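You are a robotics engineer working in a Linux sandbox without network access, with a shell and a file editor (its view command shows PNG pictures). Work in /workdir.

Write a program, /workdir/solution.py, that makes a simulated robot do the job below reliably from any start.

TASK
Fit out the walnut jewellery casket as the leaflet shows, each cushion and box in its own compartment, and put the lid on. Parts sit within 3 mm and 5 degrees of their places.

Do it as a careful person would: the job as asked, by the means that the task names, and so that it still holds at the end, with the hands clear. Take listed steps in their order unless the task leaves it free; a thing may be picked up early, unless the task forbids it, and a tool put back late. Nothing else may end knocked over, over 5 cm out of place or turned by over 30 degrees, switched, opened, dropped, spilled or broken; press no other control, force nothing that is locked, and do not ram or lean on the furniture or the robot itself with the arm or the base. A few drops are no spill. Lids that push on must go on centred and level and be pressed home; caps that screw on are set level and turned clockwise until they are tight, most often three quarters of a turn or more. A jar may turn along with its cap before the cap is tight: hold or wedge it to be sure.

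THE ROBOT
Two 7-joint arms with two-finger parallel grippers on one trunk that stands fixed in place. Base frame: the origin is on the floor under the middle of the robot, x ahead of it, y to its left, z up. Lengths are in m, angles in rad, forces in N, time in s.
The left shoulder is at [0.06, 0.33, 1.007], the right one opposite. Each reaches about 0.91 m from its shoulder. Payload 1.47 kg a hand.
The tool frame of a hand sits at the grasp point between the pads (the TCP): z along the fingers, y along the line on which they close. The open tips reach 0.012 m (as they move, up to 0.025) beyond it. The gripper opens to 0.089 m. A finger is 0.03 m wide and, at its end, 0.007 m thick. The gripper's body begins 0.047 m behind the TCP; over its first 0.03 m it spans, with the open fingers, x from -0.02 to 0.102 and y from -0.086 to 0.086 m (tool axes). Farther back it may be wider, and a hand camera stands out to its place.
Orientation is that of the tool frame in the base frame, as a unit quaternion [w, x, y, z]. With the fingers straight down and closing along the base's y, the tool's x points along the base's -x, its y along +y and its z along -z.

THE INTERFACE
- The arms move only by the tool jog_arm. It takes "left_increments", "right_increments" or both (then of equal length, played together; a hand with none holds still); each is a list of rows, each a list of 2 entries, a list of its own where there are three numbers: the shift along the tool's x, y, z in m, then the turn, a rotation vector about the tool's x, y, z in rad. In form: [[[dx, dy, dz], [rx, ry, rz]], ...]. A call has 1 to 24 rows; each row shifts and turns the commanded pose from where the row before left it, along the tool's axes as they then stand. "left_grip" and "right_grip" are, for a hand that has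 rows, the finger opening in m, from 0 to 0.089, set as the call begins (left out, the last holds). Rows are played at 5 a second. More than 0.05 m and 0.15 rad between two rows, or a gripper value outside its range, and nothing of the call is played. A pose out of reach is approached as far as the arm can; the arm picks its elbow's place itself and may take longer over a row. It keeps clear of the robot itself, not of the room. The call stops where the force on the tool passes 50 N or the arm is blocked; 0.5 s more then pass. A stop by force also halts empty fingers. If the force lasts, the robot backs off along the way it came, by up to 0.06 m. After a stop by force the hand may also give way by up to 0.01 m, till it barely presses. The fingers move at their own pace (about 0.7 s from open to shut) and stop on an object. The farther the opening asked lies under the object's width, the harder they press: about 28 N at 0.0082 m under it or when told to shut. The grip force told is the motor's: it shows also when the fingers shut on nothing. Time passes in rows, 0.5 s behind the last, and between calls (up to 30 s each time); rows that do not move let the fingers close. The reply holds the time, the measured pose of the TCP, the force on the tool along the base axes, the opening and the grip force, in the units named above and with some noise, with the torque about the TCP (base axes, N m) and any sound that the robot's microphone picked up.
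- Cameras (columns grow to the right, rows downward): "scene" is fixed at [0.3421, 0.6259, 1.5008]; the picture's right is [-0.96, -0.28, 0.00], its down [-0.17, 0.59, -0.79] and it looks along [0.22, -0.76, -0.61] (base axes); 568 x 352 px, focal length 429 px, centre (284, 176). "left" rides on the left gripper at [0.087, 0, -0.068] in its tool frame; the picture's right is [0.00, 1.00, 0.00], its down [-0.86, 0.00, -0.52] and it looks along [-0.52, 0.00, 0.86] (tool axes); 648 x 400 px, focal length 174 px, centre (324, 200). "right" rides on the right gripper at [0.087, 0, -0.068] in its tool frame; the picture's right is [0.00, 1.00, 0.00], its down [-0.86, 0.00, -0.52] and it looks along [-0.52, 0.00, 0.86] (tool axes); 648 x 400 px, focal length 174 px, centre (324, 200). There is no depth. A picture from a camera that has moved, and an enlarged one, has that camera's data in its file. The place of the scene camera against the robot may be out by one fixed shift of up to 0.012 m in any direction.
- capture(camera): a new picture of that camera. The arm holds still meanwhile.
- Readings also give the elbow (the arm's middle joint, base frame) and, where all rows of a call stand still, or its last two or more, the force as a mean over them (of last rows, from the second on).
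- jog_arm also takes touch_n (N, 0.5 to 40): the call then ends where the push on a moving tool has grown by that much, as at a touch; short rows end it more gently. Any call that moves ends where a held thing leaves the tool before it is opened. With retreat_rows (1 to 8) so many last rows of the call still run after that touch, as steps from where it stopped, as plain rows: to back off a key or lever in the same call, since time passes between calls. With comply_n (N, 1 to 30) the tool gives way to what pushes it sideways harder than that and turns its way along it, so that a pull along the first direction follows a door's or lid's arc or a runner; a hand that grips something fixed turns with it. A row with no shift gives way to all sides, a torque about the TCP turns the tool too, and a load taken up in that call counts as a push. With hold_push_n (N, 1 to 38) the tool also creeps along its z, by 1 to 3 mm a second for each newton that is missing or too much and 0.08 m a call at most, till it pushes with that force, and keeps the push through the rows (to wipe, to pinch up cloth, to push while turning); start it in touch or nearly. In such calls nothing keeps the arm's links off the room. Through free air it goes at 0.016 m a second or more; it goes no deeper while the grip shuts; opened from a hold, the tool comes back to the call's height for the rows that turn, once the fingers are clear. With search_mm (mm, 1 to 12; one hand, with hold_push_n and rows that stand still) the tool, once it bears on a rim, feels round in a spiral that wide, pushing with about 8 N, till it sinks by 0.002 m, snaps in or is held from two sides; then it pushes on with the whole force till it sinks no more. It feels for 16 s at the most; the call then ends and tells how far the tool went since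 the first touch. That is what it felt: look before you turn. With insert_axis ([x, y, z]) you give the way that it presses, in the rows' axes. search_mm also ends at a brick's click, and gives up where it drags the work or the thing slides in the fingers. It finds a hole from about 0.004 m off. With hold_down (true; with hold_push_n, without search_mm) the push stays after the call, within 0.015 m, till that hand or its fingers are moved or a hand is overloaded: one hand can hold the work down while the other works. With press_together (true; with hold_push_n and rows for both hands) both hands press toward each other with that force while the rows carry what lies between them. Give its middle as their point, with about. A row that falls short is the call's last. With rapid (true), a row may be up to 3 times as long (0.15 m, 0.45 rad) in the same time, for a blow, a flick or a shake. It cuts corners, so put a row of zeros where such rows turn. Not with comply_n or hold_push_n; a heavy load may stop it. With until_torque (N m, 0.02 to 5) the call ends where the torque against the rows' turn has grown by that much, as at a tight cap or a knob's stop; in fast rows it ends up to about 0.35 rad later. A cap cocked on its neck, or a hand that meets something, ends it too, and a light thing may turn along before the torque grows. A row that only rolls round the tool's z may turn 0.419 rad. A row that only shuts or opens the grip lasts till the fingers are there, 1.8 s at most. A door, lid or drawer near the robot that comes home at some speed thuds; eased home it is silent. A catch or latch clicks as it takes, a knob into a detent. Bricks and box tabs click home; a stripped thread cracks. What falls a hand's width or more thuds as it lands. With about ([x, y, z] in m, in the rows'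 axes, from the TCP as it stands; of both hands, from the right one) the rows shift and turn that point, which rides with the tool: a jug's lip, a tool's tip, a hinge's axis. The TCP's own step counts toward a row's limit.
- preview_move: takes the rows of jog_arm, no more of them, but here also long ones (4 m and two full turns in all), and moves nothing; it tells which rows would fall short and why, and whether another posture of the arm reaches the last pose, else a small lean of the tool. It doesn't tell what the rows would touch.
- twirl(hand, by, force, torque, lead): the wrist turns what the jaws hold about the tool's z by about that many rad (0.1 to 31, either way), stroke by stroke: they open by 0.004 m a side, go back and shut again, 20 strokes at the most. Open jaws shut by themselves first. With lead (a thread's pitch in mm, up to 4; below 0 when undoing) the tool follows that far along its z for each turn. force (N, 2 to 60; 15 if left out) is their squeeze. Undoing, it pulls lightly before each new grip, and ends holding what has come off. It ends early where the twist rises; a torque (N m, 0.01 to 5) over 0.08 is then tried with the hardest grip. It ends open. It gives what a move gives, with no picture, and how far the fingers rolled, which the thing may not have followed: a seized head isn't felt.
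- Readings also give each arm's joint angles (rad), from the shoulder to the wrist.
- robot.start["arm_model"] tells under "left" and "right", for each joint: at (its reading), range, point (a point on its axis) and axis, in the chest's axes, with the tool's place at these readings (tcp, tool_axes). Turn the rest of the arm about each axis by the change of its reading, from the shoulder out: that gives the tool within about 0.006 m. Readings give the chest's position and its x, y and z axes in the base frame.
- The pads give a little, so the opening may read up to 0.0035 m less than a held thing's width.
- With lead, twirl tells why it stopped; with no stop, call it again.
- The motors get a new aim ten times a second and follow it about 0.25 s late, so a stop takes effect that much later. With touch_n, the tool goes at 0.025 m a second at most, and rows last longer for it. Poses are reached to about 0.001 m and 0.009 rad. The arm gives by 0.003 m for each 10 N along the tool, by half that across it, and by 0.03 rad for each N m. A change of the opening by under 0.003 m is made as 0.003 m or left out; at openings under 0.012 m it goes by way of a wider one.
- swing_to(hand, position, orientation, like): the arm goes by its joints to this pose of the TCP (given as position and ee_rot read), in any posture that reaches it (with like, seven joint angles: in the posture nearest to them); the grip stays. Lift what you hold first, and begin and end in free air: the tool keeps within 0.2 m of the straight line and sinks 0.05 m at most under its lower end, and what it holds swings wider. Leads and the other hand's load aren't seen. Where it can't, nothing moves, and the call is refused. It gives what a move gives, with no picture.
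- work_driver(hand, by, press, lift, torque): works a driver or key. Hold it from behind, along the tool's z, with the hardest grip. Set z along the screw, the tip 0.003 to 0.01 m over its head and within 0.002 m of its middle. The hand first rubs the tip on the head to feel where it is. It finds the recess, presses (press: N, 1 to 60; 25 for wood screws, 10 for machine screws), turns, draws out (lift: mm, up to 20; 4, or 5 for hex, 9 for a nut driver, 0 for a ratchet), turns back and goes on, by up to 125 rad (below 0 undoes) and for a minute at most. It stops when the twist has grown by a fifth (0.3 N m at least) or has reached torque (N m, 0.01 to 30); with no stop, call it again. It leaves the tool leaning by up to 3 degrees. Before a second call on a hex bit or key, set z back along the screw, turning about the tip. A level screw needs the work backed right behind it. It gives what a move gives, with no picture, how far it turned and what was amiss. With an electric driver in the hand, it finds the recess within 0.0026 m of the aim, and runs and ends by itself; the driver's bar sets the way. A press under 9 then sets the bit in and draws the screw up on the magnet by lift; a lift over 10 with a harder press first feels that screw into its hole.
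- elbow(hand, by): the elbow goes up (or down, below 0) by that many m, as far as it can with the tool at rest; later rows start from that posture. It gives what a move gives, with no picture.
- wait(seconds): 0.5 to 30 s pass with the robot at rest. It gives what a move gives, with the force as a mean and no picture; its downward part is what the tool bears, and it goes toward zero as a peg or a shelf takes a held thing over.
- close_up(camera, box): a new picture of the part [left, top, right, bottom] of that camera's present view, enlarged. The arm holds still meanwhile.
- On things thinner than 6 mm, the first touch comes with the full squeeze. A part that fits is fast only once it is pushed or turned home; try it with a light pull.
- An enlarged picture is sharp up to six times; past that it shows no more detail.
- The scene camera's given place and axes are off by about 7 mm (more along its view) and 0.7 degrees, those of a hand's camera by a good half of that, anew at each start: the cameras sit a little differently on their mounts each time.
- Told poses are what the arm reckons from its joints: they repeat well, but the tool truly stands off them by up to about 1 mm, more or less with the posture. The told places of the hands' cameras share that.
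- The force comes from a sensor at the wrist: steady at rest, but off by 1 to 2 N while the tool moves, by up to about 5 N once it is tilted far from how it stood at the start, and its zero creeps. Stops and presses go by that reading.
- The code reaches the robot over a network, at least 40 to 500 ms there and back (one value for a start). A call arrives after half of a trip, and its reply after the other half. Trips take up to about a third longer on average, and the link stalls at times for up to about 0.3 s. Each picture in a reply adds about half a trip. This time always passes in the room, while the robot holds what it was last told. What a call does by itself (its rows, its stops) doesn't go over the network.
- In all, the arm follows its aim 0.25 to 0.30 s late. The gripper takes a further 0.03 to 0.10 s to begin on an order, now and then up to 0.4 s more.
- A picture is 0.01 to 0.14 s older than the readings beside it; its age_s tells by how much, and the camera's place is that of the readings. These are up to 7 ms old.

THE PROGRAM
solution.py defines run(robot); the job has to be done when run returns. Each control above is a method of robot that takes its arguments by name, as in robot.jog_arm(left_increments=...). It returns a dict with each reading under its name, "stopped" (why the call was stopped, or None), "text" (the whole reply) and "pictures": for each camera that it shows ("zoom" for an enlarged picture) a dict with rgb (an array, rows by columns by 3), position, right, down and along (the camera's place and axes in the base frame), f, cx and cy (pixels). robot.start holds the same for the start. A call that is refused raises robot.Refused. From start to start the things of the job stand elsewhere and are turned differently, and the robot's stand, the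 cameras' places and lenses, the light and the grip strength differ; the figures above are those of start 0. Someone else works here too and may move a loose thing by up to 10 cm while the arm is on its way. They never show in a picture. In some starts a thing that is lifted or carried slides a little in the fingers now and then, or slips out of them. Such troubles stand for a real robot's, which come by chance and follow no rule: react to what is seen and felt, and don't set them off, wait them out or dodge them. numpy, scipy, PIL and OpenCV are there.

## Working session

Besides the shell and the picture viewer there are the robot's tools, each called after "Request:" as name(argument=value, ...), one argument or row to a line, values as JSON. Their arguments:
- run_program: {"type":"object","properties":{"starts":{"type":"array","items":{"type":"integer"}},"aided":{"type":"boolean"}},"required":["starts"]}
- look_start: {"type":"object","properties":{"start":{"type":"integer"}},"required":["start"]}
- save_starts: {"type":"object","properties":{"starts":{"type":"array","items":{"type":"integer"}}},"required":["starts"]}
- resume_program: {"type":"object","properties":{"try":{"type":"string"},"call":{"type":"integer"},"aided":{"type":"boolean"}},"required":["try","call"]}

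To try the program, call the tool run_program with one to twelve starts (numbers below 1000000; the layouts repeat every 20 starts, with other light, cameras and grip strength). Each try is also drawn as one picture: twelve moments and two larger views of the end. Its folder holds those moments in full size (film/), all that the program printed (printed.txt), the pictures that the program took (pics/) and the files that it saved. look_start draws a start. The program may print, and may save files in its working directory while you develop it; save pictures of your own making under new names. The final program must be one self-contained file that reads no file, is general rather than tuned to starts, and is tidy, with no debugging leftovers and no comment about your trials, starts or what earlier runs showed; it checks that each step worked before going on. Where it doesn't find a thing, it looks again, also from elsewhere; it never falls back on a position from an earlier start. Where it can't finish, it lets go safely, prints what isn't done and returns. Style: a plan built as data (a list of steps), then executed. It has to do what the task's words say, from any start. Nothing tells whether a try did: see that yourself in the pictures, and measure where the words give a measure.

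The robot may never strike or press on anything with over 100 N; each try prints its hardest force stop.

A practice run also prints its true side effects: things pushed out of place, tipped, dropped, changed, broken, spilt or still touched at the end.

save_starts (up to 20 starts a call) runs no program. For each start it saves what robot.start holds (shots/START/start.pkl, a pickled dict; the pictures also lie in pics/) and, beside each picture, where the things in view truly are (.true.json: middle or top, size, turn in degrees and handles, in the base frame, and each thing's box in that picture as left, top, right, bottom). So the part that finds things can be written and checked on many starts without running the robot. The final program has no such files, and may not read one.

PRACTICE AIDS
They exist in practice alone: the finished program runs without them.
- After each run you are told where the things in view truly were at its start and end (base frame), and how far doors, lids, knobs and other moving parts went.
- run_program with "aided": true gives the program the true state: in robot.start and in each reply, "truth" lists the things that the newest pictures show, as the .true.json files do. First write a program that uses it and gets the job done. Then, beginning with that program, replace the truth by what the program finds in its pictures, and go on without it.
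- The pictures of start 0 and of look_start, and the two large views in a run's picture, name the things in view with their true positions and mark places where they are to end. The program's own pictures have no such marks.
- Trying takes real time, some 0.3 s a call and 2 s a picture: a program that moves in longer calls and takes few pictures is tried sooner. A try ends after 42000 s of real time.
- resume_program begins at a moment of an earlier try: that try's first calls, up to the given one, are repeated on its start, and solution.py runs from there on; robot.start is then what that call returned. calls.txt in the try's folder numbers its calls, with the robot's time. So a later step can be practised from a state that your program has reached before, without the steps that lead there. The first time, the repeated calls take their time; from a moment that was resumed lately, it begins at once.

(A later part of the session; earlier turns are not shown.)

```bash
cd /workdir && cat src/bench.py src/grasp.py
```

```text
# --------------------------------------------------------------------------
# What is known of the bench
# --------------------------------------------------------------------------

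RIM_CENTRE = frame((0, 0, RIM * MM))
WIDE_SEARCH = (8, 6, 4, 2.5, 1.5, 1)


@dataclass(eq=False)
class Thing:
    kind: Kind
    pose: np.ndarray
    placed: bool = False

    @property
    def corners(self):
        return apply(self.pose, self.kind.corners)

    @property
    def middle(self):
        return apply(self.pose, self.kind.bulk[0].mean(axis=0))

    def solids(self):
        return [Solid(corners, self.pose) for corners in self.kind.bulk]

    def overlaps(self, other):
        return clearance(apply(self.pose, self.kind.skin), other.solids()) < -2 * MM \
            or np.linalg.norm(self.middle - other.middle) < 15 * MM


class Bench:
    """The casket's frame, the things that stay where they are, and the parts."""

    def __init__(self, base, stock):
        self.base = base
        self.stock = stock      # how many parts there are of each kind
        self.things = []
        self.holders = []
        self.leaflet = self._easel(base @ frame((0.095, 0, 0)), 400)

    @staticmethod
    def _easel(foot, half_width):
        leaning = foot @ frame(-BOARD_THICKNESS * MM * UP, rot([0, 26 * DEG, 0]))
        return Solid(block((0, 100), (-half_width, half_width), (0, 305)), leaning)

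    def at(self, x, y, z):
        return apply(self.base, np.array([x, y, z]) * MM)

    def local(self, points):
        return apply(inv(self.base), points)

    @property
    def casket(self):
        return Thing(CASKET, self.base)

    def loose(self, kind):
        return [thing for thing in self.things if thing.kind is kind and not thing.placed]

    def parts(self, without=None):
        return [solid for thing in self.things if thing is not without for solid in thing.solids()]

    def screens(self, without=None):
        return [self.leaflet, *self.casket.solids(), *self.parts(without)]

    def obstacles(self, without=None):
        table = block((-250, 600), (-900, 900), (-60, -BOARD_THICKNESS))
        clutter = block((170, 600), (-900, 900), (-20, 50))
        ground = [Solid(corners, self.base) for corners in (BOARD, table, clutter, slab(80, 118, 0, 10))]
        return self.screens(without) + self.holders + ground

    def find_leaflet(self, view):
        """Place the leaflet by its lower edge, so that the hands can keep off it."""
        grid = level_grid(block((92, 190), (-420, 420), (0,)), -BOARD_THICKNESS * MM)
        white = np.uint8(PAPER_WHITE.likeness(view.colours(apply(self.base, grid))) > 0.5)
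        white = cv2.morphologyEx(white, cv2.MORPH_CLOSE, np.ones((5, 5)))
        white = cv2.morphologyEx(white, cv2.MORPH_OPEN, np.ones((45, 3)))
        rows = np.nonzero(white.any(axis=1))[0]
        if len(rows) * CELL > 0.35:
            edge = grid[rows, white[rows].argmax(axis=1)]
            edge = edge[edge[:, 0] < np.median(edge[:, 0]) + 15 * MM]
            slope, x = np.polyfit(edge[:, 1], edge[:, 0], 1)
            y = (edge[0, 1] + edge[-1, 1]) / 2
            self.leaflet = self._easel(self.base @ flat((x + slope * y - 3 * MM, y, 0), -slope),
                                       np.ptp(edge[:, 1]) / MM / 2 + 3)

    def note_holders(self):
        """The blocks in which the dividers stand stay behind when those are taken."""
        self.holders = [Solid(slab(thing.kind.corners[:, 0].max() / MM, 12, 0, 9), thing.pose)
                        for thing in self.things if thing.kind.form == "divider"]

    def resting_poses(self, kind, rough):
        """The ways in which a part may lie near a rough pose, each with its spread."""
        if kind.form in ("divider", "lid"):
            for along, aside in ((0, 0), (0, 3), (0, -3), (12, 0), (-12, 0)):
                yield rough @ frame((along * MM, aside * MM, 0)), (8, 8, 0.7, 0.3, 0.3, 4)
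            return
        offset = self.local(rough[:3, 3]) - BOARD.mean(axis=0)
        beyond = (np.abs(offset) - np.ptp(BOARD, axis=0) / 2)[:2] / MM
        for turn in (0, 90, 30, -30, 60, -60):
            level = rough @ flat((0, 0, 0), turn * DEG)
            if beyond.max() < 12:
                yield level, (10, 10, 0.7, 0.4, 0.4, 15)
            else:
                yield shifted(level, -BOARD_THICKNESS * MM * UP), (10, 10, 1, 0.4, 0.4, 15)
            for axis in np.nonzero((beyond > -12) & (beyond < 45))[0]:
                out = self.base[:3, axis] * np.sign(offset[axis])
                tipped = rot(np.cross(UP, out) * 22 * DEG) @ level[:3, :3]
                yield frame(level[:3, 3] - 5 * MM * out - 2 * MM * UP, tipped), (10, 10, 5, 12, 12, 15)

    def update(self, views, area, kinds):
        """Look for loose parts in an area of the casket's frame. Gives those that are found."""
        self.things = [thing for thing in self.things if thing.placed or not self._gone(thing, views)]
        found = []
        for kind in kinds:
            count = self.stock[kind] - sum(thing.placed for thing in self.things if thing.kind is kind)
            for thing in self._search(views, kind, area, count):
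                settled = found + [other for other in self.things if other.placed]
                if sum(other.kind is kind for other in found) < count and not any(map(thing.overlaps, settled)):
                    self.things = [other for other in self.things if not thing.overlaps(other)] + [thing]
                    found.append(thing)
            for stale in self.loose(kind)[:-count or None]:
                self.things.remove(stale)
        return found

    def _gone(self, thing, views):
        shares = [colour_share(view, thing.kind, thing.pose, self.screens(thing)) for view in views]
        return max((share for share in shares if share is not None), default=1) < 0.4

    def _search(self, views, kind, area, count):
        """The parts of one kind that the pictures agree on, the surest first."""
        screens = [self.leaflet, *self.casket.solids()]
        masks = screens + [solid for thing in self.things if thing.kind is not kind or thing.placed
                           for solid in thing.solids()]
        middle = self.base @ frame(BOARD.mean(axis=0) * (1, 1, 0))
        lookalikes = [Solid(trim, middle) for trim in ring((600, 900), (105, 390), (-1, 0))] \
            + self.casket.solids() if kind.form == "divider" else []
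        fits = []
        for view in views:
            for rough in rough_places(view, kind, self.base, area, count + 2, masks, lookalikes):
                sure = [Thing(kind, fit.pose) for fit in fits if fit.quality * fit.seen > 0.7]
                if len(sure) >= count or any(map(Thing(kind, rough).overlaps, sure)) \
                        or (colour_share(view, kind, rough, masks) or 0) < 0.5:
                    continue
                near = [solid for thing in self.things if not thing.overlaps(Thing(kind, rough))
                        for solid in thing.solids()]
                fit = best_fit(views, kind, self.resting_poses(kind, rough), screens + near)
                if fit.quality > 0.55 and fit.seen > 0.55 and (colour_share(view, kind, fit.pose, masks) or 0) > 0.5:
                    fits.append(fit)
        return [Thing(kind, fit.pose) for fit in sorted(fits, key=lambda fit: -fit.quality * fit.seen)]


def best_fit(views, kind, starts, screens=(), enough=0.85):
    """The best fit from several (pose, spread) starts."""
    fits = []
    for pose, spread in starts:
        fits.append(fit_outline(views, kind.patches, pose, spread, screens, WIDE_SEARCH))
        if fits[-1].quality > enough:
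            break
    return max(fits, key=lambda fit: fit.quality)


def find_casket(view):
    """The casket's frame from one picture, at whatever height the table is."""
    area = block((400, 950), (-450, 450), (0,))
    starts = [(pose, (10, 10, 10, 0.3, 0.3, 3)) for height in np.arange(0.76, 0.9, 0.008)
              for pose in rough_places(view, CASKET, frame(UP * height), area, 1, degrees=range(-30, 31, 3))]
    if starts:
        fit = best_fit([view], CASKET, starts)
        if fit.quality > 0.75 and fit.seen > 0.7:
            return flat(fit.pose[:3, 3], yaw_of(fit.pose))
    return None


def fit_mount(arm, base, casket_views, finger_views):
    """Work out how the camera truly sits on the hand. Gives the casket's frame as this arm finds it."""
    for reaches in ((10, 8, 6, 4, 2.5, 1.5), WIDE_SEARCH, (2.5, 1.5, 1, 0.7, 0.5)):
        rims, pads = [], []
        for view in casket_views + finger_views:
            view.pose = view.tool @ arm.mount
        for view in casket_views:
            fit = fit_outline([view], CASKET.patches, base, (8, 8, 8, 1, 1, 2), (), reaches, base @ RIM_CENTRE)
            if fit.quality > 0.7:
                rims.append((view.tool, inv(view.pose) @ fit.pose @ RIM_CENTRE))
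        for view in finger_views:
            view.hand = []
            pad = frame(UP * (tip_length(view.gap) - 12 * MM))
            fit = fit_outline([view], [finger_patch(view.gap)], view.tool, (6, 6, 6, 0.4, 0.4, 0.4), (),
                              reaches, view.tool @ pad)
            if fit.quality > 0.65:
                pads.append((pad[:3, 3], (inv(view.pose) @ fit.pose @ pad)[:3, 3]))

        def misses(x):
            mount, rim = arm.told_mount @ from_twist(x[:6]), base @ flat(x[6:9], x[9]) @ RIM_CENTRE
            return np.concatenate(
                [to_twist(inv(rim) @ tool @ mount @ seen) / UNITS / (0.4, 0.4, 0.4, 0.3, 0.3, 0.1) for tool, seen in rims]
                + [(apply(mount, seen) - pad) / (0.3 * MM) for pad, seen in pads]
                + [x[:6] / UNITS / (4, 4, 4, 0.4, 0.4, 0.4), x[6:] / 0.02])

        x = least_squares(misses, np.zeros(10), x_scale=MM, loss="soft_l1", f_scale=2).x
        arm.mount, base = arm.told_mount @ from_twist(x[:6]), base @ flat(x[6:9], x[9])
    if len(rims) < 2 or not pads:
        raise Trouble(f"the {arm.side} camera could not be calibrated")
    return base
# --------------------------------------------------------------------------
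# Choosing a hand and a way to hold a part
# --------------------------------------------------------------------------

HALF_TURN = flat((0, 0, 0), np.pi)
LEANS = (0, 10, 20, 27, 34, 40, -10)
RELEASE_PLAY = 6 * MM


@dataclass
class Grasp:
    arm: Arm
    tool: np.ndarray    # the TCP in the part's frame
    width: float
    opening: float
    goal: np.ndarray    # where the part is to end
    drop: float         # how far above its goal the part is let go
    cost: float


@functools.lru_cache(maxsize=None)
def hand_skin(gap_mm):
    fingers, rest = hand_blocks(gap_mm * MM)
    return (np.vstack([skin_points(corners, 4) for corners in fingers]),
            np.vstack([skin_points(corners, 16) for corners in rest]))


def hand_clearance(tool, gap, solids):
    """The room round the hand, its bulkier parts counting as 4 mm nearer than they are."""
    fingers, rest = hand_skin(round(gap / MM))
    return min(clearance(apply(tool, fingers), solids), clearance(apply(tool, rest), solids) - 4 * MM)


def holds(kind):
    """Each way to hold a part: the TCP in its frame, the width gripped, and how poor a way it is."""
    if kind.form == "divider":
        spots = [(x, 15, heading, 5, abs(x) / 300) for x in (-75, -40, -27, 27, 40, 75) for heading in (0, 180)
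                 if abs(x) in ((27, 75) if kind is LONG_DIVIDER else (27, 40))]
    elif kind.form == "cushion":
        spots = [(0, 19, 0, 43, 0), (0, 19, 180, 43, 0), (0, 16, 90, 55.5, 0.25), (0, 16, 270, 55.5, 0.25)]
    else:
        tip, width = (21.5, 12.8) if kind.form == "box" else (19, 22)
        spots = [(0, tip, heading, width, 0) for heading in range(0, 360, 15)]
    for (x, tip, heading, width, penalty), lean in itertools.product(spots, LEANS):
        to_low_corner = np.clip(lean * 0.4, -10, 10) * MM
        tool = frame(np.array([x, 0, tip]) * MM, hand_rotation(heading * DEG, lean * DEG)) \
            @ frame((to_low_corner, 0, -tip_length(width * MM)))
        rise = (15 * MM - abs(to_low_corner)) * abs(np.sin(lean * DEG))
        yield shifted(tool, UP * rise), width * MM, penalty + abs(lean - 5) / 70


def choose_grasp(bench, arms, thing, goal):
    """The easiest grasp that takes a part from where it lies to `goal`, or None."""
    options = []
    for tool, width, penalty in holds(thing.kind):
        for arm in arms:
            at_pick = arm.strain(shifted(thing.pose @ tool, 0.03 * UP))
            across = max(0, -arm.sign * thing.pose[1, 3])
            for end in (goal, goal @ HALF_TURN) if at_pick < 1 else ():
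                at_goal = arm.strain(shifted(end @ tool, 0.045 * UP))
                if at_goal < 1:
                    options.append((penalty + across + (at_pick ** 3 + at_goal ** 3) / 2, arm, tool, width, end))
    options.sort(key=lambda option: option[0])
    solids = bench.obstacles(thing)
    in_casket = np.all(np.abs(bench.local(goal[:3, 3]))[:2] < (0.07, 0.1))
    for room, play in ((2.5 * MM, 14 * MM), (1.5 * MM, 8 * MM), (0.5 * MM, 5 * MM)):
        for cost, arm, tool, width, end in options:
            drop = 0.0
            if thing.kind.form == "cushion" and in_casket:
                tips = bench.local(apply(end @ tool, hand_skin(round(width / MM))[0]))[:, 2].min()
                drop = (RIM + 1.6) * MM - tips
            if hand_clearance(shifted(end @ tool, drop * UP), width + RELEASE_PLAY, solids) > min(room, 1.5 * MM) \
                    and all(hand_clearance(thing.pose @ shifted(tool, rise * UP), width + play, solids) > room
                            for rise in (0, 0.012, 0.03)):
                return Grasp(arm, tool, width, width + play, end, drop, cost - room / MM)
    return None


def free_spots(bench, thing, near):
    """Level poses on the mat where there is room for a part, nearest to the point `near` first."""
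    solids = bench.screens(thing) + bench.holders + [Solid(slab(76, 116, 0, 10), bench.base)]
    spots = [bench.at(x, y, 0) for x in (-108, -70, -15, 40) for y in range(-390, 340, 40)]
    for spot in sorted(spots, key=lambda spot: np.linalg.norm(spot - near)):
        for turn in (90, 0, 60, 120, 30, 150):
            pose = flat(spot, yaw_of(bench.base) + turn * DEG)
            if clearance(apply(pose, thing.kind.skin), solids) > 3 * MM:
                yield pose


def choose_relay(bench, arms, thing, goal):
    """A grasp that takes a part to a free spot from which it can be brought to `goal`."""
    start = thing.pose
    for spot in itertools.islice(free_spots(bench, thing, bench.at(-108, 0, 0)), 40):
        thing.pose = spot
        onward = choose_grasp(bench, arms, thing, goal)
        thing.pose = start
        grasp = onward and choose_grasp(bench, arms, thing, spot)
        if grasp:
            return grasp
    raise Trouble(f"no hand can take the {thing.kind.name} from where it lies")


def set_down_place(bench, arm, thing, in_hand):
    """The nearest free spot on which this arm can stand the part that it holds."""
    solids = bench.obstacles(thing)
    for spot in free_spots(bench, thing, arm.pose[:3, 3]):
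        for pose in (spot, spot @ HALF_TURN):
            tool = pose @ inv(in_hand)
            if arm.strain(tool) < 1 and hand_clearance(tool, arm.gap + RELEASE_PLAY, solids) > 2 * MM:
                return pose
    raise Trouble(f"there is no room to put the {thing.kind.name} down")
```

```bash
cd /workdir && cat src/job.py
```

```text
# --------------------------------------------------------------------------
# The job
# --------------------------------------------------------------------------

@dataclass
class Step:
    kind: Kind
    where: str
    place: tuple        # of the part's foot, in mm in the casket's frame
    turn: float = 0     # in degrees

    def __str__(self):
        return f"{self.kind.name}, {self.where}"


FRONT, BACK = -31.25, 31.25
PLAN = [
    Step(LONG_DIVIDER, "lengthwise", (0, 0, FLOOR), 90),
    Step(SHORT_DIVIDER, "right slots", (0, -50, FLOOR)),
    Step(SHORT_DIVIDER, "middle slots", (0, 0, FLOOR)),
    Step(SHORT_DIVIDER, "left slots", (0, 50, FLOOR)),
    Step(BLUE_CUSHION, "back right", (BACK, -75, FLOOR)),
    Step(BLUE_CUSHION, "front right", (FRONT, -75, FLOOR)),
    Step(RED_CUSHION, "back left", (BACK, 75, FLOOR)),
    Step(RED_CUSHION, "front left", (FRONT, 75, FLOOR)),
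    Step(TEAL_BOX, "front, second from the left", (FRONT, 25, FLOOR)),
    Step(YELLOW_BOX, "back, third from the left", (BACK, -25, FLOOR)),
    Step(WHITE_BOX, "back, second from the left", (BACK, 25, FLOOR)),
    Step(LID, "on the rim", (0, 0, RIM - 6)),
]

SMALL_KINDS = (RED_CUSHION, BLUE_CUSHION, TEAL_BOX, YELLOW_BOX, WHITE_BOX)
ALL_KINDS = (LID, *SMALL_KINDS, LONG_DIVIDER, SHORT_DIVIDER)
SURVEY = [block((-150, 130), y, (0,)) for y in ((90, 440), (-140, 140), (-490, -140))]
OUTSKIRTS = [block((-190, 200), y, (0,)) for y in ((-620, -280), (-330, 10), (-10, 330), (250, 590))]
NUDGES = [(0, 0), (0.7, 0), (-0.7, 0), (0, 0.7), (0, -0.7), (1.4, 0), (-1.4, 0)]
CARRY_HEIGHT = 60 * MM
TRIES = 6


class Fitter:
    def __init__(self, robot):
        self.arms = [Arm(robot, "right"), Arm(robot, "left")]
        self.bench = None
        self.held = None        # the part in the hand
        self.grasp = None
        self.in_hand = None     # its pose in the tool frame

    # Getting ready

    def prepare(self):
        for arm in self.arms:
            arm.unwind()
            arm.set_white_balance()
        stock = {kind: sum(step.kind is kind for step in PLAN) for kind in ALL_KINDS}
        self.bench = Bench(self.locate_casket(), stock)
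        for arm in self.arms:
            self.calibrate(arm)
        for area in SURVEY:
            self.scan(area, ALL_KINDS, 0.26)
        self.bench.note_holders()

    def locate_casket(self):
        arm = self.arms[0]
        for eye in ((0.57, 0.02, 1.12), (0.6, 0.12, 1.14), (0.6, -0.12, 1.14), (0.52, 0, 1.2)):
            arm.move(arm.aimed(eye, hand_rotation(0, 25 * DEG)))
            base = find_casket(arm.look())
            if base is not None:
                return base
        raise Trouble("the casket was not found")

    def calibrate(self, arm):
        bench, casket_views, finger_views = self.bench, [], []
        self.travel(arm, arm.aimed(bench.at(-40, 0, 260), hand_rotation(yaw_of(bench.base), 28 * DEG)))
        bench.find_leaflet(arm.look())
        for x, y, heading, lean in ((-60, 10, 30, 30), (-100, 40, -20, 8), (-20, 40, -80, 30)):
            self.travel(arm, bench.base @ frame((x * MM, y * MM * arm.sign, 0.11),
                                                hand_rotation(heading * DEG * arm.sign, lean * DEG)))
            casket_views.append(arm.look(apply(bench.base, slab(80, 118, 0, RIM))))
        self.travel(arm, bench.base @ frame((0, -0.01 * arm.sign, 0.09), hand_rotation(-60 * DEG * arm.sign, 30 * DEG)))
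        for gap in (15, 50):
            arm.set_grip(gap * MM)
            finger_views.append(arm.look(apply(arm.pose, slab(24, gap / 2 + 16, -14, 32))))
        bench.base = fit_mount(arm, bench.base, casket_views, finger_views)

    # Moving about

    def other(self, arm):
        return self.arms[arm is self.arms[0]]

    def travel(self, arm, goal, grip=None):
        """Go up, across and down to a pose, clear of everything on the bench."""
        gap = max(arm.gap, grip or 0)
        carried = self.held is not None and self.grasp.arm is arm
        lowest = apply(self.in_hand, self.held.kind.skin) if carried else hand_skin(round(gap / MM))[0]
        solids = self.bench.obstacles(self.held)

        def raised(pose, height):
            return shifted(pose, UP * max(0, height - self.bench.local(apply(pose, lowest))[:, 2].min()))

        def risk(route):
            poses = [pose for leg in zip(route, route[1:]) for pose in arm.between(*leg)][:-1]
            room = min([0.01] + [min(hand_clearance(pose, gap, solids), clearance(apply(pose, lowest), solids))
                                 for pose in poses])
            return (0.01 - room) / 0.005 + max([1] + [arm.strain(pose) for pose in poses]) - 1

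        routes = []
        for rise, retreat in itertools.product((0, 0.04), (0, 0.04, 0.08, 0.15)):
            first, last = raised(arm.pose, CARRY_HEIGHT + rise), raised(goal, CARRY_HEIGHT + rise)
            way = arm.between(first, last)
            route = [first, shifted(way[(len(way) - 1) // 2], (-retreat, 0, 0)), last]
            routes.append((risk(route), route))
            if routes[-1][0] <= 0:
                break
        least, route = min(routes, key=lambda option: option[0])
        if least > 2:
            raise Trouble(f"there is no clear way for the {arm.side} arm")
        other = self.other(arm)
        if min(np.linalg.norm(pose[:2, 3] - other.pose[:2, 3]) for pose in route) < 0.25 \
                or arm.sign * (goal[1, 3] - other.pose[1, 3]) < 0.18:
            self.park(other)
        if grip is not None and np.linalg.norm(route[0][:3, 3] - arm.pose[:3, 3]) > 2 * MM:
            arm.move(route[0])
        arm.move(*route, goal, grip=grip, step=0.02 if carried else 0.035, turn=0.1 if carried else 0.14)

    def park(self, arm):
        if np.linalg.norm(arm.pose[:3, 3] - arm.parking[:3, 3]) > 0.02:
            lifted = shifted(arm.pose, UP * max(0, 0.12 - self.bench.local(arm.pose[:3, 3])[2]))
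            back = (arm.parking[:3, 3] - lifted[:3, 3]) * 0.3
            arm.move(lifted, shifted(lifted, back), arm.parking, step=0.04, turn=0.14)

    def go_over(self, arm, eye):
        """Bring a camera to a point above the bench, or as near to it as the arm can."""
        inward = (arm.shoulder - eye) * (1, 1, 0)
        solids = self.bench.obstacles()
        for short, lean, turn in itertools.product(np.arange(0, 0.3, 0.025), (12, 22, 32), (0, 30, -30)):
            heading = (arm.outward(eye) + yaw_of(self.bench.base)) / 2 + turn * DEG
            pose = arm.aimed(eye + short * inward / np.linalg.norm(inward), hand_rotation(heading, lean * DEG))
            if arm.strain(pose) < 0.95 and hand_clearance(pose, FULL_OPEN, solids) > 15 * MM:
                return self.travel(arm, pose, FULL_OPEN)
        raise Trouble(f"the {arm.side} camera cannot get over the bench")

    def watcher(self, arm):
        """The other arm, brought to where it sees the casket from its own side."""
        other = self.other(arm)
        rotation = self.bench.base[:3, :3] @ rot([-20 * DEG * other.sign, 0, 0]) @ hand_rotation(0, 30 * DEG)
        pose = other.aimed(self.bench.at(-130, 330 * other.sign, 260), rotation)
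        if np.linalg.norm(pose[:3, 3] - other.pose[:3, 3]) > 0.01:
            self.travel(other, pose, FULL_OPEN)
        return other

    # Finding and measuring

    def scan(self, area, kinds, height, arm=None):
        """Look at an area of the casket's frame from two places. Gives the parts found there."""
        middle = apply(self.bench.base, area.mean(axis=0))
        arm = arm or min(self.arms, key=lambda arm: np.linalg.norm(arm.shoulder - middle))
        shown = area + np.sign(area - area.mean(axis=0)) * (0.04, 0.04, 0) + 0.02 * UP
        views = []
        for offset in ((-0.06, -0.035 * arm.sign, height), (0, 0.035 * arm.sign, height)):
            self.go_over(arm, middle + offset)
            views.append(arm.look(apply(self.bench.base, shown)))
        return self.bench.update(views, area, kinds)

    def inspect(self, thing, arm):
        """Look closely at where a part was last seen. Gives it as it lies now, or None."""
        corners = self.bench.local(thing.corners) / MM
        area = block(*zip(corners.min(axis=0)[:2] - 35, corners.max(axis=0)[:2] + 35), (0,))
        found = self.scan(area, dict.fromkeys((*SMALL_KINDS, thing.kind)), 0.2, arm)
        if thing in self.bench.things:
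            self.bench.things.remove(thing)
        return min((other for other in found if other.kind is thing.kind),
                   key=lambda other: np.linalg.norm(other.middle - thing.middle), default=None)

    def find(self, kind, goal):
        """A loose part of this kind, freshly measured; the handiest one if there are several."""
        last_seen = goal[:3, 3]
        areas = [list(SURVEY), list(OUTSKIRTS)]
        while True:
            choices = [(thing, choose_grasp(self.bench, self.arms, thing, goal)) for thing in self.bench.loose(kind)]
            for thing, grasp in sorted(choices, key=lambda choice: choice[1].cost if choice[1] else np.inf):
                fresh = self.inspect(thing, grasp and grasp.arm)
                if fresh:
                    return fresh
                last_seen = thing.middle
            left = areas[0] or areas[1]
            if not left:
                raise Trouble(f"no {kind.name} was found")
            left.sort(key=lambda area: -np.linalg.norm(area.mean(axis=0) - self.bench.local(last_seen)))
            self.scan(left.pop(), ALL_KINDS, 0.26)

    def still_there(self, arm, thing):
        """Measure a part from close by. False if it is not where it was."""
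        view = arm.look(thing.corners)
        fit = fit_outline([view], thing.kind.patches, thing.pose, (2, 2, 0.4, 0.3, 0.3, 2), self.bench.screens(thing))
        if fit.quality > 0.55:
            thing.pose = fit.pose
        return fit.quality > 0.55

    def casket_views(self, arm, thing):
        """Pictures of the casket and a part from both hands, their poses set right by the casket."""
        bench, views = self.bench, []
        for viewer in (arm, self.watcher(arm)):
            view = viewer.look(np.vstack([bench.casket.corners, thing.corners]))
            if viewer is not arm:
                view.hand += [Solid(corners, arm.pose) for group in hand_blocks(arm.gap) for corners in group]
            fit = fit_outline([view], CASKET.patches, bench.base, (2, 2, 2, 0.2, 0.2, 0.5),
                              bench.parts(thing) + thing.solids(), about=bench.base @ RIM_CENTRE)
            if fit.quality > 0.6:
                view.pose = bench.base @ inv(fit.pose) @ view.pose
            views.append(view)
        return views

    # Handling

    def pick(self, thing, grasp):
        arm = grasp.arm

        def over(height):
            return thing.pose @ shifted(grasp.tool, height * UP)

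        self.travel(arm, over(0.03), grasp.opening)
        if not self.still_there(arm, thing):
            raise Trouble(f"the {thing.kind.name} is not where it was")
        arm.move(over(0.02), step=0.005)
        arm.settle(over(0.02), 0.5 * MM)
        if arm.feel(over(0), 4, 3 * MM):
            raise Trouble(f"the fingers met something at the {thing.kind.name}")
        if not self.still_there(arm, thing):
            raise Trouble(f"the {thing.kind.name} is not between the fingers")
        arm.settle(over(0), 0.5 * MM)
        arm.set_grip(grasp.width - 8.5 * MM)
        if abs(arm.gap - grasp.width) > 3 * MM:
            arm.set_grip(grasp.opening)
            raise Trouble(f"the fingers did not close on the {thing.kind.name}")
        self.held, self.grasp, self.in_hand = thing, grasp, inv(grasp.tool)
        arm.move(shifted(arm.pose, 0.02 * UP), step=0.005)

    def measure_held(self):
        arm, thing = self.grasp.arm, self.held
        thing.pose = arm.pose @ self.in_hand
        views = self.casket_views(arm, thing)
        pads = flat(apply(arm.pose, 0.02 * UP), heading_of(arm.pose))
        spread = (3, 1.5, 3, 0.05, 4, 0.5 if thing.kind.form in ("divider", "cushion") else 5)
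        fit = fit_outline(views, thing.kind.patches, thing.pose, spread,
                          self.bench.screens(thing), (6, 4, 2.5, 1.5, 1, 0.7, 0.5), pads)
        if fit.quality < 0.5:
            raise Trouble(f"the {thing.kind.name} does not show in the fingers")
        thing.pose, self.in_hand = fit.pose, inv(arm.pose) @ fit.pose

    def line_up(self, pose):
        """Bring the held part to a pose over the casket, by sight."""
        arm, thing = self.grasp.arm, self.held
        for _ in range(3):
            arm.move(pose @ inv(self.in_hand), step=0.005, turn=0.04)
            arm.settle(pose @ inv(self.in_hand))
            self.measure_held()
            if np.abs(thing.corners - apply(pose, thing.kind.corners))[:, :2].max() < 0.5 * MM:
                return

    def insert(self):
        arm, grasp = self.grasp.arm, self.grasp
        to_mouth = UP * ((RIM + 3) * MM - self.bench.local(grasp.goal[:3, 3])[2])
        self.travel(arm, shifted(grasp.goal, to_mouth + 0.012 * UP) @ inv(self.in_hand))
        self.measure_held()
        for nudge in NUDGES:
            goal = grasp.goal @ frame((*np.multiply(nudge, MM), 0))
            self.line_up(shifted(goal, to_mouth))
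            arm.feel(shifted(goal, UP * (grasp.drop or -2.5 * MM)) @ inv(self.in_hand), 5, 2 * MM)
            if (arm.pose @ self.in_hand)[2, 3] - goal[2, 3] < grasp.drop + 1.5 * MM:
                return
            arm.move(shifted(goal, to_mouth) @ inv(self.in_hand), step=0.005)
        raise Trouble(f"the {self.held.kind.name} does not go in")

    def put_down(self, pose):
        arm = self.grasp.arm
        self.travel(arm, shifted(pose, 0.02 * UP) @ inv(self.in_hand))
        arm.feel(shifted(pose, -5 * MM * UP) @ inv(self.in_hand), 4, 2 * MM)

    def release(self):
        arm, thing = self.grasp.arm, self.held
        thing.pose, self.held = arm.pose @ self.in_hand, None
        arm.set_grip(self.grasp.width + RELEASE_PLAY)
        arm.move(shifted(arm.pose, 0.045 * UP), step=0.01)

    def misfit(self, arm, thing, goal):
        """How a released part lies against its goal: the offsets of its corners."""
        starts = [(shifted(goal, height * MM * UP), (3, 3, 6, 5, 5, 3)) for height in (0, 8, 16, 24)]
        fit = best_fit(self.casket_views(arm, Thing(thing.kind, goal)), thing.kind, starts, self.bench.screens(thing), 0.7)
        if fit.quality < 0.4:
            raise Trouble(f"the {thing.kind.name} does not show in its place")
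        thing.pose = fit.pose
        return thing.corners - apply(goal, thing.kind.corners)

    def press(self, thing, force):
        """Push a part down with the shut fingers, towards the side where it stands highest."""
        arm, top = self.grasp.arm, thing.kind.corners.max(axis=0)
        aside = 0.5 * top[:2] * np.sign(thing.pose[2, :2]) * (np.abs(thing.pose[2, :2]) * top[:2] > 0.7 * MM)
        spot = apply(thing.pose, (*(aside * (len(thing.kind.bulk) == 1)), top[2]))
        tips = hand_skin(0)[0] @ arm.pose[:3, :3].T
        tool = frame(spot - tips[tips[:, 2] < tips[:, 2].min() + MM].mean(axis=0), arm.pose[:3, :3])
        arm.move(shifted(tool, 0.015 * UP), grip=0)
        arm.feel(shifted(tool, -0.03 * UP), force, 2 * MM)
        arm.move(shifted(arm.pose, 0.045 * UP), step=0.01)

    def confirm(self, thing, goal):
        """See that a released part sits in its place, pressing it home if it stands proud."""
        for force in (6, 14, 25, None):
            offsets = self.misfit(self.grasp.arm, thing, goal)
            if offsets[:, 2].max() < 1.6 * MM and np.linalg.norm(offsets.mean(axis=0)) < 2.7 * MM:
                thing.pose, thing.placed = goal, True
                return
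            if force:
                self.press(thing, force)
        raise Trouble(f"the {thing.kind.name} does not sit in its place")

    def recover(self):
        """Get the hands empty and clear after something went wrong."""
        if self.held:
            arm = self.grasp.arm
            arm.rest()
            if arm.gap < self.grasp.width - 3 * MM:
                self.held.pose, self.held = arm.pose @ self.in_hand, None
            else:
                arm.move(shifted(arm.pose, 0.04 * UP), step=0.01)
                self.put_down(set_down_place(self.bench, arm, self.held, self.in_hand))
                self.release()
        for arm in self.arms:
            height = self.bench.local(arm.pose[:3, 3])[2]
            if height < 0.09:
                arm.move(shifted(arm.pose, (0.1 - height) * UP), step=0.01)

    def attempt(self, step):
        """Bring a part to its place, or else to where it is better to take. True if it is in place."""
        goal = self.bench.base @ flat(np.multiply(step.place, MM), step.turn * DEG)
        thing = self.find(step.kind, goal)
        grasp = choose_grasp(self.bench, self.arms, thing, goal)
        if grasp is None:
            self.pick(thing, choose_relay(self.bench, self.arms, thing, goal))
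            self.put_down(self.grasp.goal)
            self.release()
            return False
        self.pick(thing, grasp)
        self.insert()
        self.release()
        self.confirm(thing, grasp.goal)
        return True

    def carry_out(self, step):
        for _ in range(TRIES):
            try:
                if self.attempt(step):
                    return
            except Trouble as trouble:
                print(f"{step}: {trouble}")
                self.recover()
        raise Trouble(f"gave up after {TRIES} tries")


def run(robot):
    fitter = Fitter(robot)
    todo = list(PLAN)
    try:
        fitter.prepare()
        while todo:
            fitter.carry_out(todo[0])
            todo.pop(0)
        print("The casket is fitted out and its lid is on.")
    except (Trouble, robot.Refused) as trouble:
        print(f"Stopped: {trouble}. Not done: {'; '.join(map(str, todo))}")
    for arm in fitter.arms:
        fitter.park(arm)
```

```bash
cd /workdir && cat src/dev.py src/trace.py lib.py mont.py
```

```text
import pickle
_n=[0]
def keep(v,name):
    d={k:x for k,x in v.__dict__.items() if k!='hand'}; d['rgb']=np.clip(v.rgb,0,255).astype('u1')
    pickle.dump(d,open(name+'.pkl','wb')); return v
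def load(name,mount=None):
    v=View.__new__(View); v.__dict__=pickle.load(open(name,'rb')); v.rgb=v.rgb.astype('f4')
    if mount is not None: v.pose=v.told@mount
    f,r=hand_blocks(v.gap); v.hand=[Solid(c,v.tool) for c in f+r if c[:,0].min()<0]; return v
def show(a,tag=''):
    print(tag,a.side,a.pose[:3,3].round(4),'F',a.force,'T',a.torque,'gap',a.gap,a.squeeze,'q7',a.roll,a.stopped)
def tw(p): return (to_twist(p)/[MM,MM,MM,DEG,DEG,DEG]).round(2).tolist()
def draw(v,items,screens=()):
    im=np.clip(v.rgb,0,255).astype('u1')[:,:,::-1].copy()
    for patches,pose in items:
        for pa in patches:
            P,N,S=outline(v,pa,pose,screens)
            for u in v.project(apply(pose,P[S])): cv2.circle(im,tuple((u*16).astype(int)),9,(255,0,255),-1,cv2.LINE_AA,4)
    return im
# dev only: logs to log.txt, keeps views and fit overlays
import time as _time
_log=open('log.txt','w'); _S={'pic':0,'call':0,'clock':0,'F':None,'quiet':0}
def log(*a): print(f"[c{_S['call']} t{_S['clock']:.0f}]",*a,file=_log,flush=True)
def _rel(p):
    b=_S['F'].bench if _S['F'] else None
    return tw(inv(b.base)@p if b else p)
def _wrap(cls,name,after=None,before=None):
    f=getattr(cls,name)
    def g(self,*a,**k):
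        if before: before(self,*a,**k)
        r=f(self,*a,**k)
        if after: after(self,r,*a,**k)
        return r
    setattr(cls,name,g)
def _looked(a,v,*x,**k):
    _S['call']+=1; _S['pic']+=1; v.n=_S['pic']; v.side=a.side; keep(v,f"v{v.n:03d}")
def _readed(a,r,reply):
    _S['call']+=1; _S['clock']=reply.get('clock',0)
    snd=[l for l in reply.get('text','').split('\n') if 'sound' in l.lower() or 'heard' in l.lower()]
    if a.stopped or snd: log('   stop',a.side,a.stopped,snd,'F',a.force.tolist(),'gap',a.gap)
_wrap(Arm,'look',_looked); _wrap(Arm,'_read',_readed)
_wrap(Fitter,'__init__',lambda s,r,*a:(_S.update(F=s,call=0)))
def _th(t): return f"{t.kind.name}{np.round(_rel(t.pose)).astype(int).tolist()}"
def _state(): 
    F=_S['F']; b=F.bench
    return dict(base=b.base,things=[(t.kind.name,t.pose,t.placed) for t in b.things],leaflet=b.leaflet.__dict__,holders=[h.__dict__ for h in b.holders])
def _upd(b,views,area,kinds):
    _S['quiet']=1; _S['t']=_time.process_time(); pickle.dump((_state(),[v.n for v in views],area,[k.name for k in kinds]),open(f'u{views[0].n:03d}.pkl','wb'))
def _upded(b,r,views,*a): _S['quiet']=0; log(' scan',[v.n for v in views],f"{_time.process_time()-_S['t']:.0f}s",*map(_th,r))
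_wrap(Bench,'update',_upded,_upd)
_wrap(Fitter,'calibrate',lambda s,r,a:(_S.update(quiet=0),log('cal',a.side,tw(inv(a.told_mount)@a.mount),tw(s.bench.base),'leaf',(s.bench.leaflet.half[1]*1e3).round())),lambda *a:_S.update(quiet=1))
_wrap(Fitter,'locate_casket',None,lambda *a:_S.update(quiet=1))
_wrap(Fitter,'carry_out',None,lambda s,step:log('STEP',step))
_wrap(Fitter,'pick',lambda s,r,t,g:log(' picked gap',g.arm.gap,g.arm.squeeze,'F',g.arm.force.tolist()),lambda s,t,g:log(' pick',_th(t),g.arm.side,'at',(g.tool[:3,3]*1e3).round().tolist(),'head',round(heading_of(g.tool)/DEG),'lean',round(np.arccos(-g.tool[2,2])/DEG),'w',g.width,round(g.opening,4),'drop',round(g.drop,4)))
_wrap(Fitter,'measure_held',lambda s,r:log('  held vs goal',tw(inv(s.grasp.goal)@s.held.pose),'slip',tw(s.grasp.tool@s.in_hand)))
_wrap(Arm,'feel',lambda a,r,p,*x,**k:log('  feel',r,'left',tw(inv(p)@a.pose)[:3],'F',a.force.tolist(),'T',a.torque.tolist(),*(('part',tw(inv(_S['F'].grasp.goal)@a.pose@_S['F'].in_hand)) if _S['F'].held else ())))
_wrap(Fitter,'misfit',lambda s,r,a,t,g:log('  lies',tw(inv(g)@t.pose)))
_fit=fit_outline
def fit_outline(views,patches,pose,spread,screens=(),*a,**k):
    F=_fit(views,patches,pose,spread,screens,*a,**k)
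    if not _S['quiet']:
        c=patches is CASKET.patches
        log('    fit',[v.n for v in views],'casket' if c else '',f'q{F.quality:.2f} s{F.seen:.2f}',tw(inv(pose)@F.pose))
        for v in views:
            key=(v.n,c)
            if F.quality>=_S.get(key,0):
                _S[key]=F.quality; cv2.imwrite(f"f{v.n:03d}{'c' if c else ''}.jpg",draw(v,[(patches,F.pose)],screens),[cv2.IMWRITE_JPEG_QUALITY,93])
    return F
_T=Trouble.__init__
Trouble.__init__=lambda s,m:(_T(s,m),log('TROUBLE',m))[0]

def _pre_rec(s): _S['was']=s.held
def _post_rec(s,r):
    t=_S['was']
    if t and s.grasp.arm.gap<s.grasp.width-.003:
        a=s.grasp.arm; log('LOST',_th(t)); m=t.pose[:3,3]*(1,1,0)+UP*s.bench.base[2,3]; vs=[]
        for o in ((-.09,-.06,.24),(-.09,.06,.24),(.02,0,.24)):
            s.go_over(a,m+o); vs.append(a.look(m+block((-130,130),(-130,130),(0,40))).n)
        pickle.dump((_state(),vs,t.pose,[t.kind.name]),open(f'lost{vs[0]:03d}.pkl','wb'))
_wrap(Fitter,'recover',_post_rec,_pre_rec)
_print=print
def print(*a,**k): _print(*[str(x) if 'file' in k else str(x)[:100] for x in a],**k)
import os
for _m in 'geo parts view fit arm bench grasp job dev'.split():
    if os.path.exists(f'/workdir/src/{_m}.py'): exec(compile(open(f'/workdir/src/{_m}.py').read(),f'src/{_m}.py','exec'))
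KIND={k.name:k for k in ALL_KINDS}
def bench_from(f):
    st,vs,area,kinds=pickle.load(open(f,'rb'))
    B=Bench(st['base'],{kind: sum(step.kind is kind for step in PLAN) for kind in ALL_KINDS})
    def S(d): s=Solid.__new__(Solid); s.__dict__=d; return s
    B.things=[Thing(KIND[n],p,pl) for n,p,pl in st['things']]; B.leaflet=S(st['leaflet']); B.holders=[S(d) for d in st['holders']]
    return B,[load(f'{os.path.dirname(f)}/v{n:03d}.pkl') for n in vs],area,[KIND[k] for k in kinds]
import sys,cv2,numpy as np,pickle
# mont.py out cols scale files...   (png or View pkl)
out,cols,sc=sys.argv[1],int(sys.argv[2]),float(sys.argv[3]) or 1
ims=[]
for f in sys.argv[4:]:
    im=pickle.load(open(f,'rb'))['rgb'][:,:,::-1].copy() if f.endswith('pkl') else cv2.imread(f)
    im=cv2.resize(im,(int(648*sc),int(400*sc)),interpolation=cv2.INTER_AREA)
    cv2.putText(im,'/'.join(f.split('/')[-2:])[-34:],(3,14),0,.45,(0,255,255),1); ims.append(im)
while len(ims)%cols: ims.append(ims[0]*0)
cv2.imwrite(out,np.vstack([np.hstack(ims[i:i+cols]) for i in range(0,len(ims),cols)]))
```

```bash
cd /workdir && ls runs; ls runs/012_start1 | head -20; grep -n "STEP lid" -A60 runs/012_start1/log.txt | cut -c1-220
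```

```text
002_start1
003_start0
003_start27
004_start1
005_start1
006_start1
007_start1
008_start1
009_start0
009_start10
009_start13
009_start14
009_start17
009_start19
009_start2
009_start6
010_start3
011_start3
012_start1
012_start10
012_start14
012_start6
calls.txt
f024.jpg
f025.jpg
f026.jpg
f026c.jpg
f027.jpg
f027c.jpg
f028.jpg
f028c.jpg
f029.jpg
f029c.jpg
f030.jpg
f030c.jpg
f031.jpg
f031c.jpg
f032.jpg
f032c.jpg
f033.jpg
f033c.jpg
f034.jpg
296:[c530 t830] STEP lid, on the rim
297-[c534 t838]  scan [158, 159] 2s lid[10, 255, 0, 0, 0, 0]
298-[c534 t838]  pick lid[10, 255, 0, 0, 0, 0] left at [0.0, 0.0, 44.0] head 0 lean 0 w 0.022 0.036 drop 0.0
299-[c536 t843]     fit [160]  q0.70 s0.87 [-0.48, -0.36, 0.35, 0.1, -0.2, -0.29]
300-[c538 t847]   feel False left [-0.2, -0.11, -0.44] F [0.3, -0.4, -0.1] T [0.08, 0.05, 0.02]
301-[c539 t847]     fit [161]  q0.74 s0.83 [0.3, -0.14, 0.04, 0.1, -0.01, 0.02]
302-[c542 t853]  picked gap 0.022 24.8 F [0.3, -0.5, -2.1]
303-[c544 t858]     fit [162] casket q0.00 s0.00 [0.0, 0.0, 0.0, 0.0, 0.0, 0.0]
304-[c545 t858]     fit [163] casket q0.00 s0.11 [0.0, 0.0, 0.0, 0.0, 0.0, 0.0]
305-[c545 t858]     fit [162, 163]  q0.64 s0.84 [0.24, -0.18, -0.2, -0.14, 0.11, 0.39]
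306-[c545 t858]   held vs goal [0.9, 0.02, 22.25, -0.37, -0.11, 0.59] slip [0.24, -0.18, -0.2, -0.14, 0.11, 0.39]
307-[c552 t867]     fit [164] casket q0.00 s0.00 [0.0, 0.0, 0.0, 0.0, 0.0, 0.0]
308-[c553 t867]     fit [165] casket q0.00 s0.00 [0.0, 0.0, 0.0, 0.0, 0.0, 0.0]
309-[c553 t867]     fit [164, 165]  q0.38 s0.84 [-1.1, -0.47, 0.04, -0.08, -0.32, 0.0]
310-[c553 t867] TROUBLE the lid does not show in the fingers
311-[c557 t880]    stop left stopped in row 13 (left hand): the force on the tool changed by as much as was asked; the commanded pose now lies on the row's line, as far along as the tool got [] F [0.1, -0.5, 0.5] gap 0.0
312-[c557 t880]   feel True left [-0.78, -0.04, -5.05] F [0.1, -0.5, 0.5] T [0.04, 0.19, 0.04] part [-14.99, 209.31, -37.95, 0.06, -0.15, 89.75]
313-[c564 t893]  scan [166, 167] 2s
314-[c568 t900]  scan [168, 169] 2s
315-[c572 t908]  scan [170, 171] 1s
316-[c576 t914]  scan [172, 173] 1s
317-[c580 t920]  scan [174, 175] 2s
318-[c584 t928]  scan [176, 177] 1s
319-[c588 t935]  scan [178, 179] 1s
320-[c592 t942]  scan [180, 181] 1s
321-[c592 t942] TROUBLE no lid was found
322-[c596 t949]  scan [182, 183] 1s
323-[c600 t956]  scan [184, 185] 2s
324-[c604 t963]  scan [186, 187] 1s
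325-[c608 t969]  scan [188, 189] 2s lid[-15, 209, -1, 0, 0, 90]
326-[c612 t977]  scan [190, 191] 2s
327-[c616 t984]  scan [192, 193] 1s
328-[c620 t991]  scan [194, 195] 1s
329-[c624 t998]  scan [196, 197] 1s
330-[c624 t998] TROUBLE no lid was found
331-[c628 t1005]  scan [198, 199] 1s
332-[c632 t1012]  scan [200, 201] 2s
333-[c636 t1019]  scan [202, 203] 1s
334-[c640 t1025]  scan [204, 205] 2s lid[-15, 209, -1, 0, 0, 90]
335-[c644 t1033]  scan [206, 207] 2s
336-[c648 t1040]  scan [208, 209] 1s
337-[c652 t1047]  scan [210, 211] 1s
338-[c656 t1054]  scan [212, 213] 1s
339-[c656 t1054] TROUBLE no lid was found
340-[c660 t1062]  scan [214, 215] 1s
341-[c664 t1068]  scan [216, 217] 2s
342-[c668 t1076]  scan [218, 219] 1s
343-[c672 t1082]  scan [220, 221] 2s lid[-15, 209, -1, 0, 0, 90]
344-[c676 t1090]  scan [222, 223] 2s
345-[c680 t1097]  scan [224, 225] 1s
346-[c684 t1104]  scan [226, 227] 1s
347-[c688 t1111]  scan [228, 229] 1s
348-[c688 t1111] TROUBLE no lid was found
349-[c692 t1119]  scan [230, 231] 1s
350-[c696 t1125]  scan [232, 233] 2s
351-[c700 t1132]  scan [234, 235] 1s
352-[c704 t1139]  scan [236, 237] 2s lid[-15, 209, 0, 0, 0, 90]
353-[c708 t1146]  scan [238, 239] 2s
354-[c712 t1154]  scan [240, 241] 1s
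355-[c716 t1160]  scan [242, 243] 1s
356-[c720 t1167]  scan [244, 245] 1s
```

```bash
cd /workdir && R=runs/012_start1; python mont.py v/a.png 2 1 $R/v158.pkl $R/f160.jpg $R/f162.jpg $R/f163.jpg $R/f164.jpg $R/f165.jpg $R/v166.pkl $R/v167.pkl
```

```text
(no output)
```

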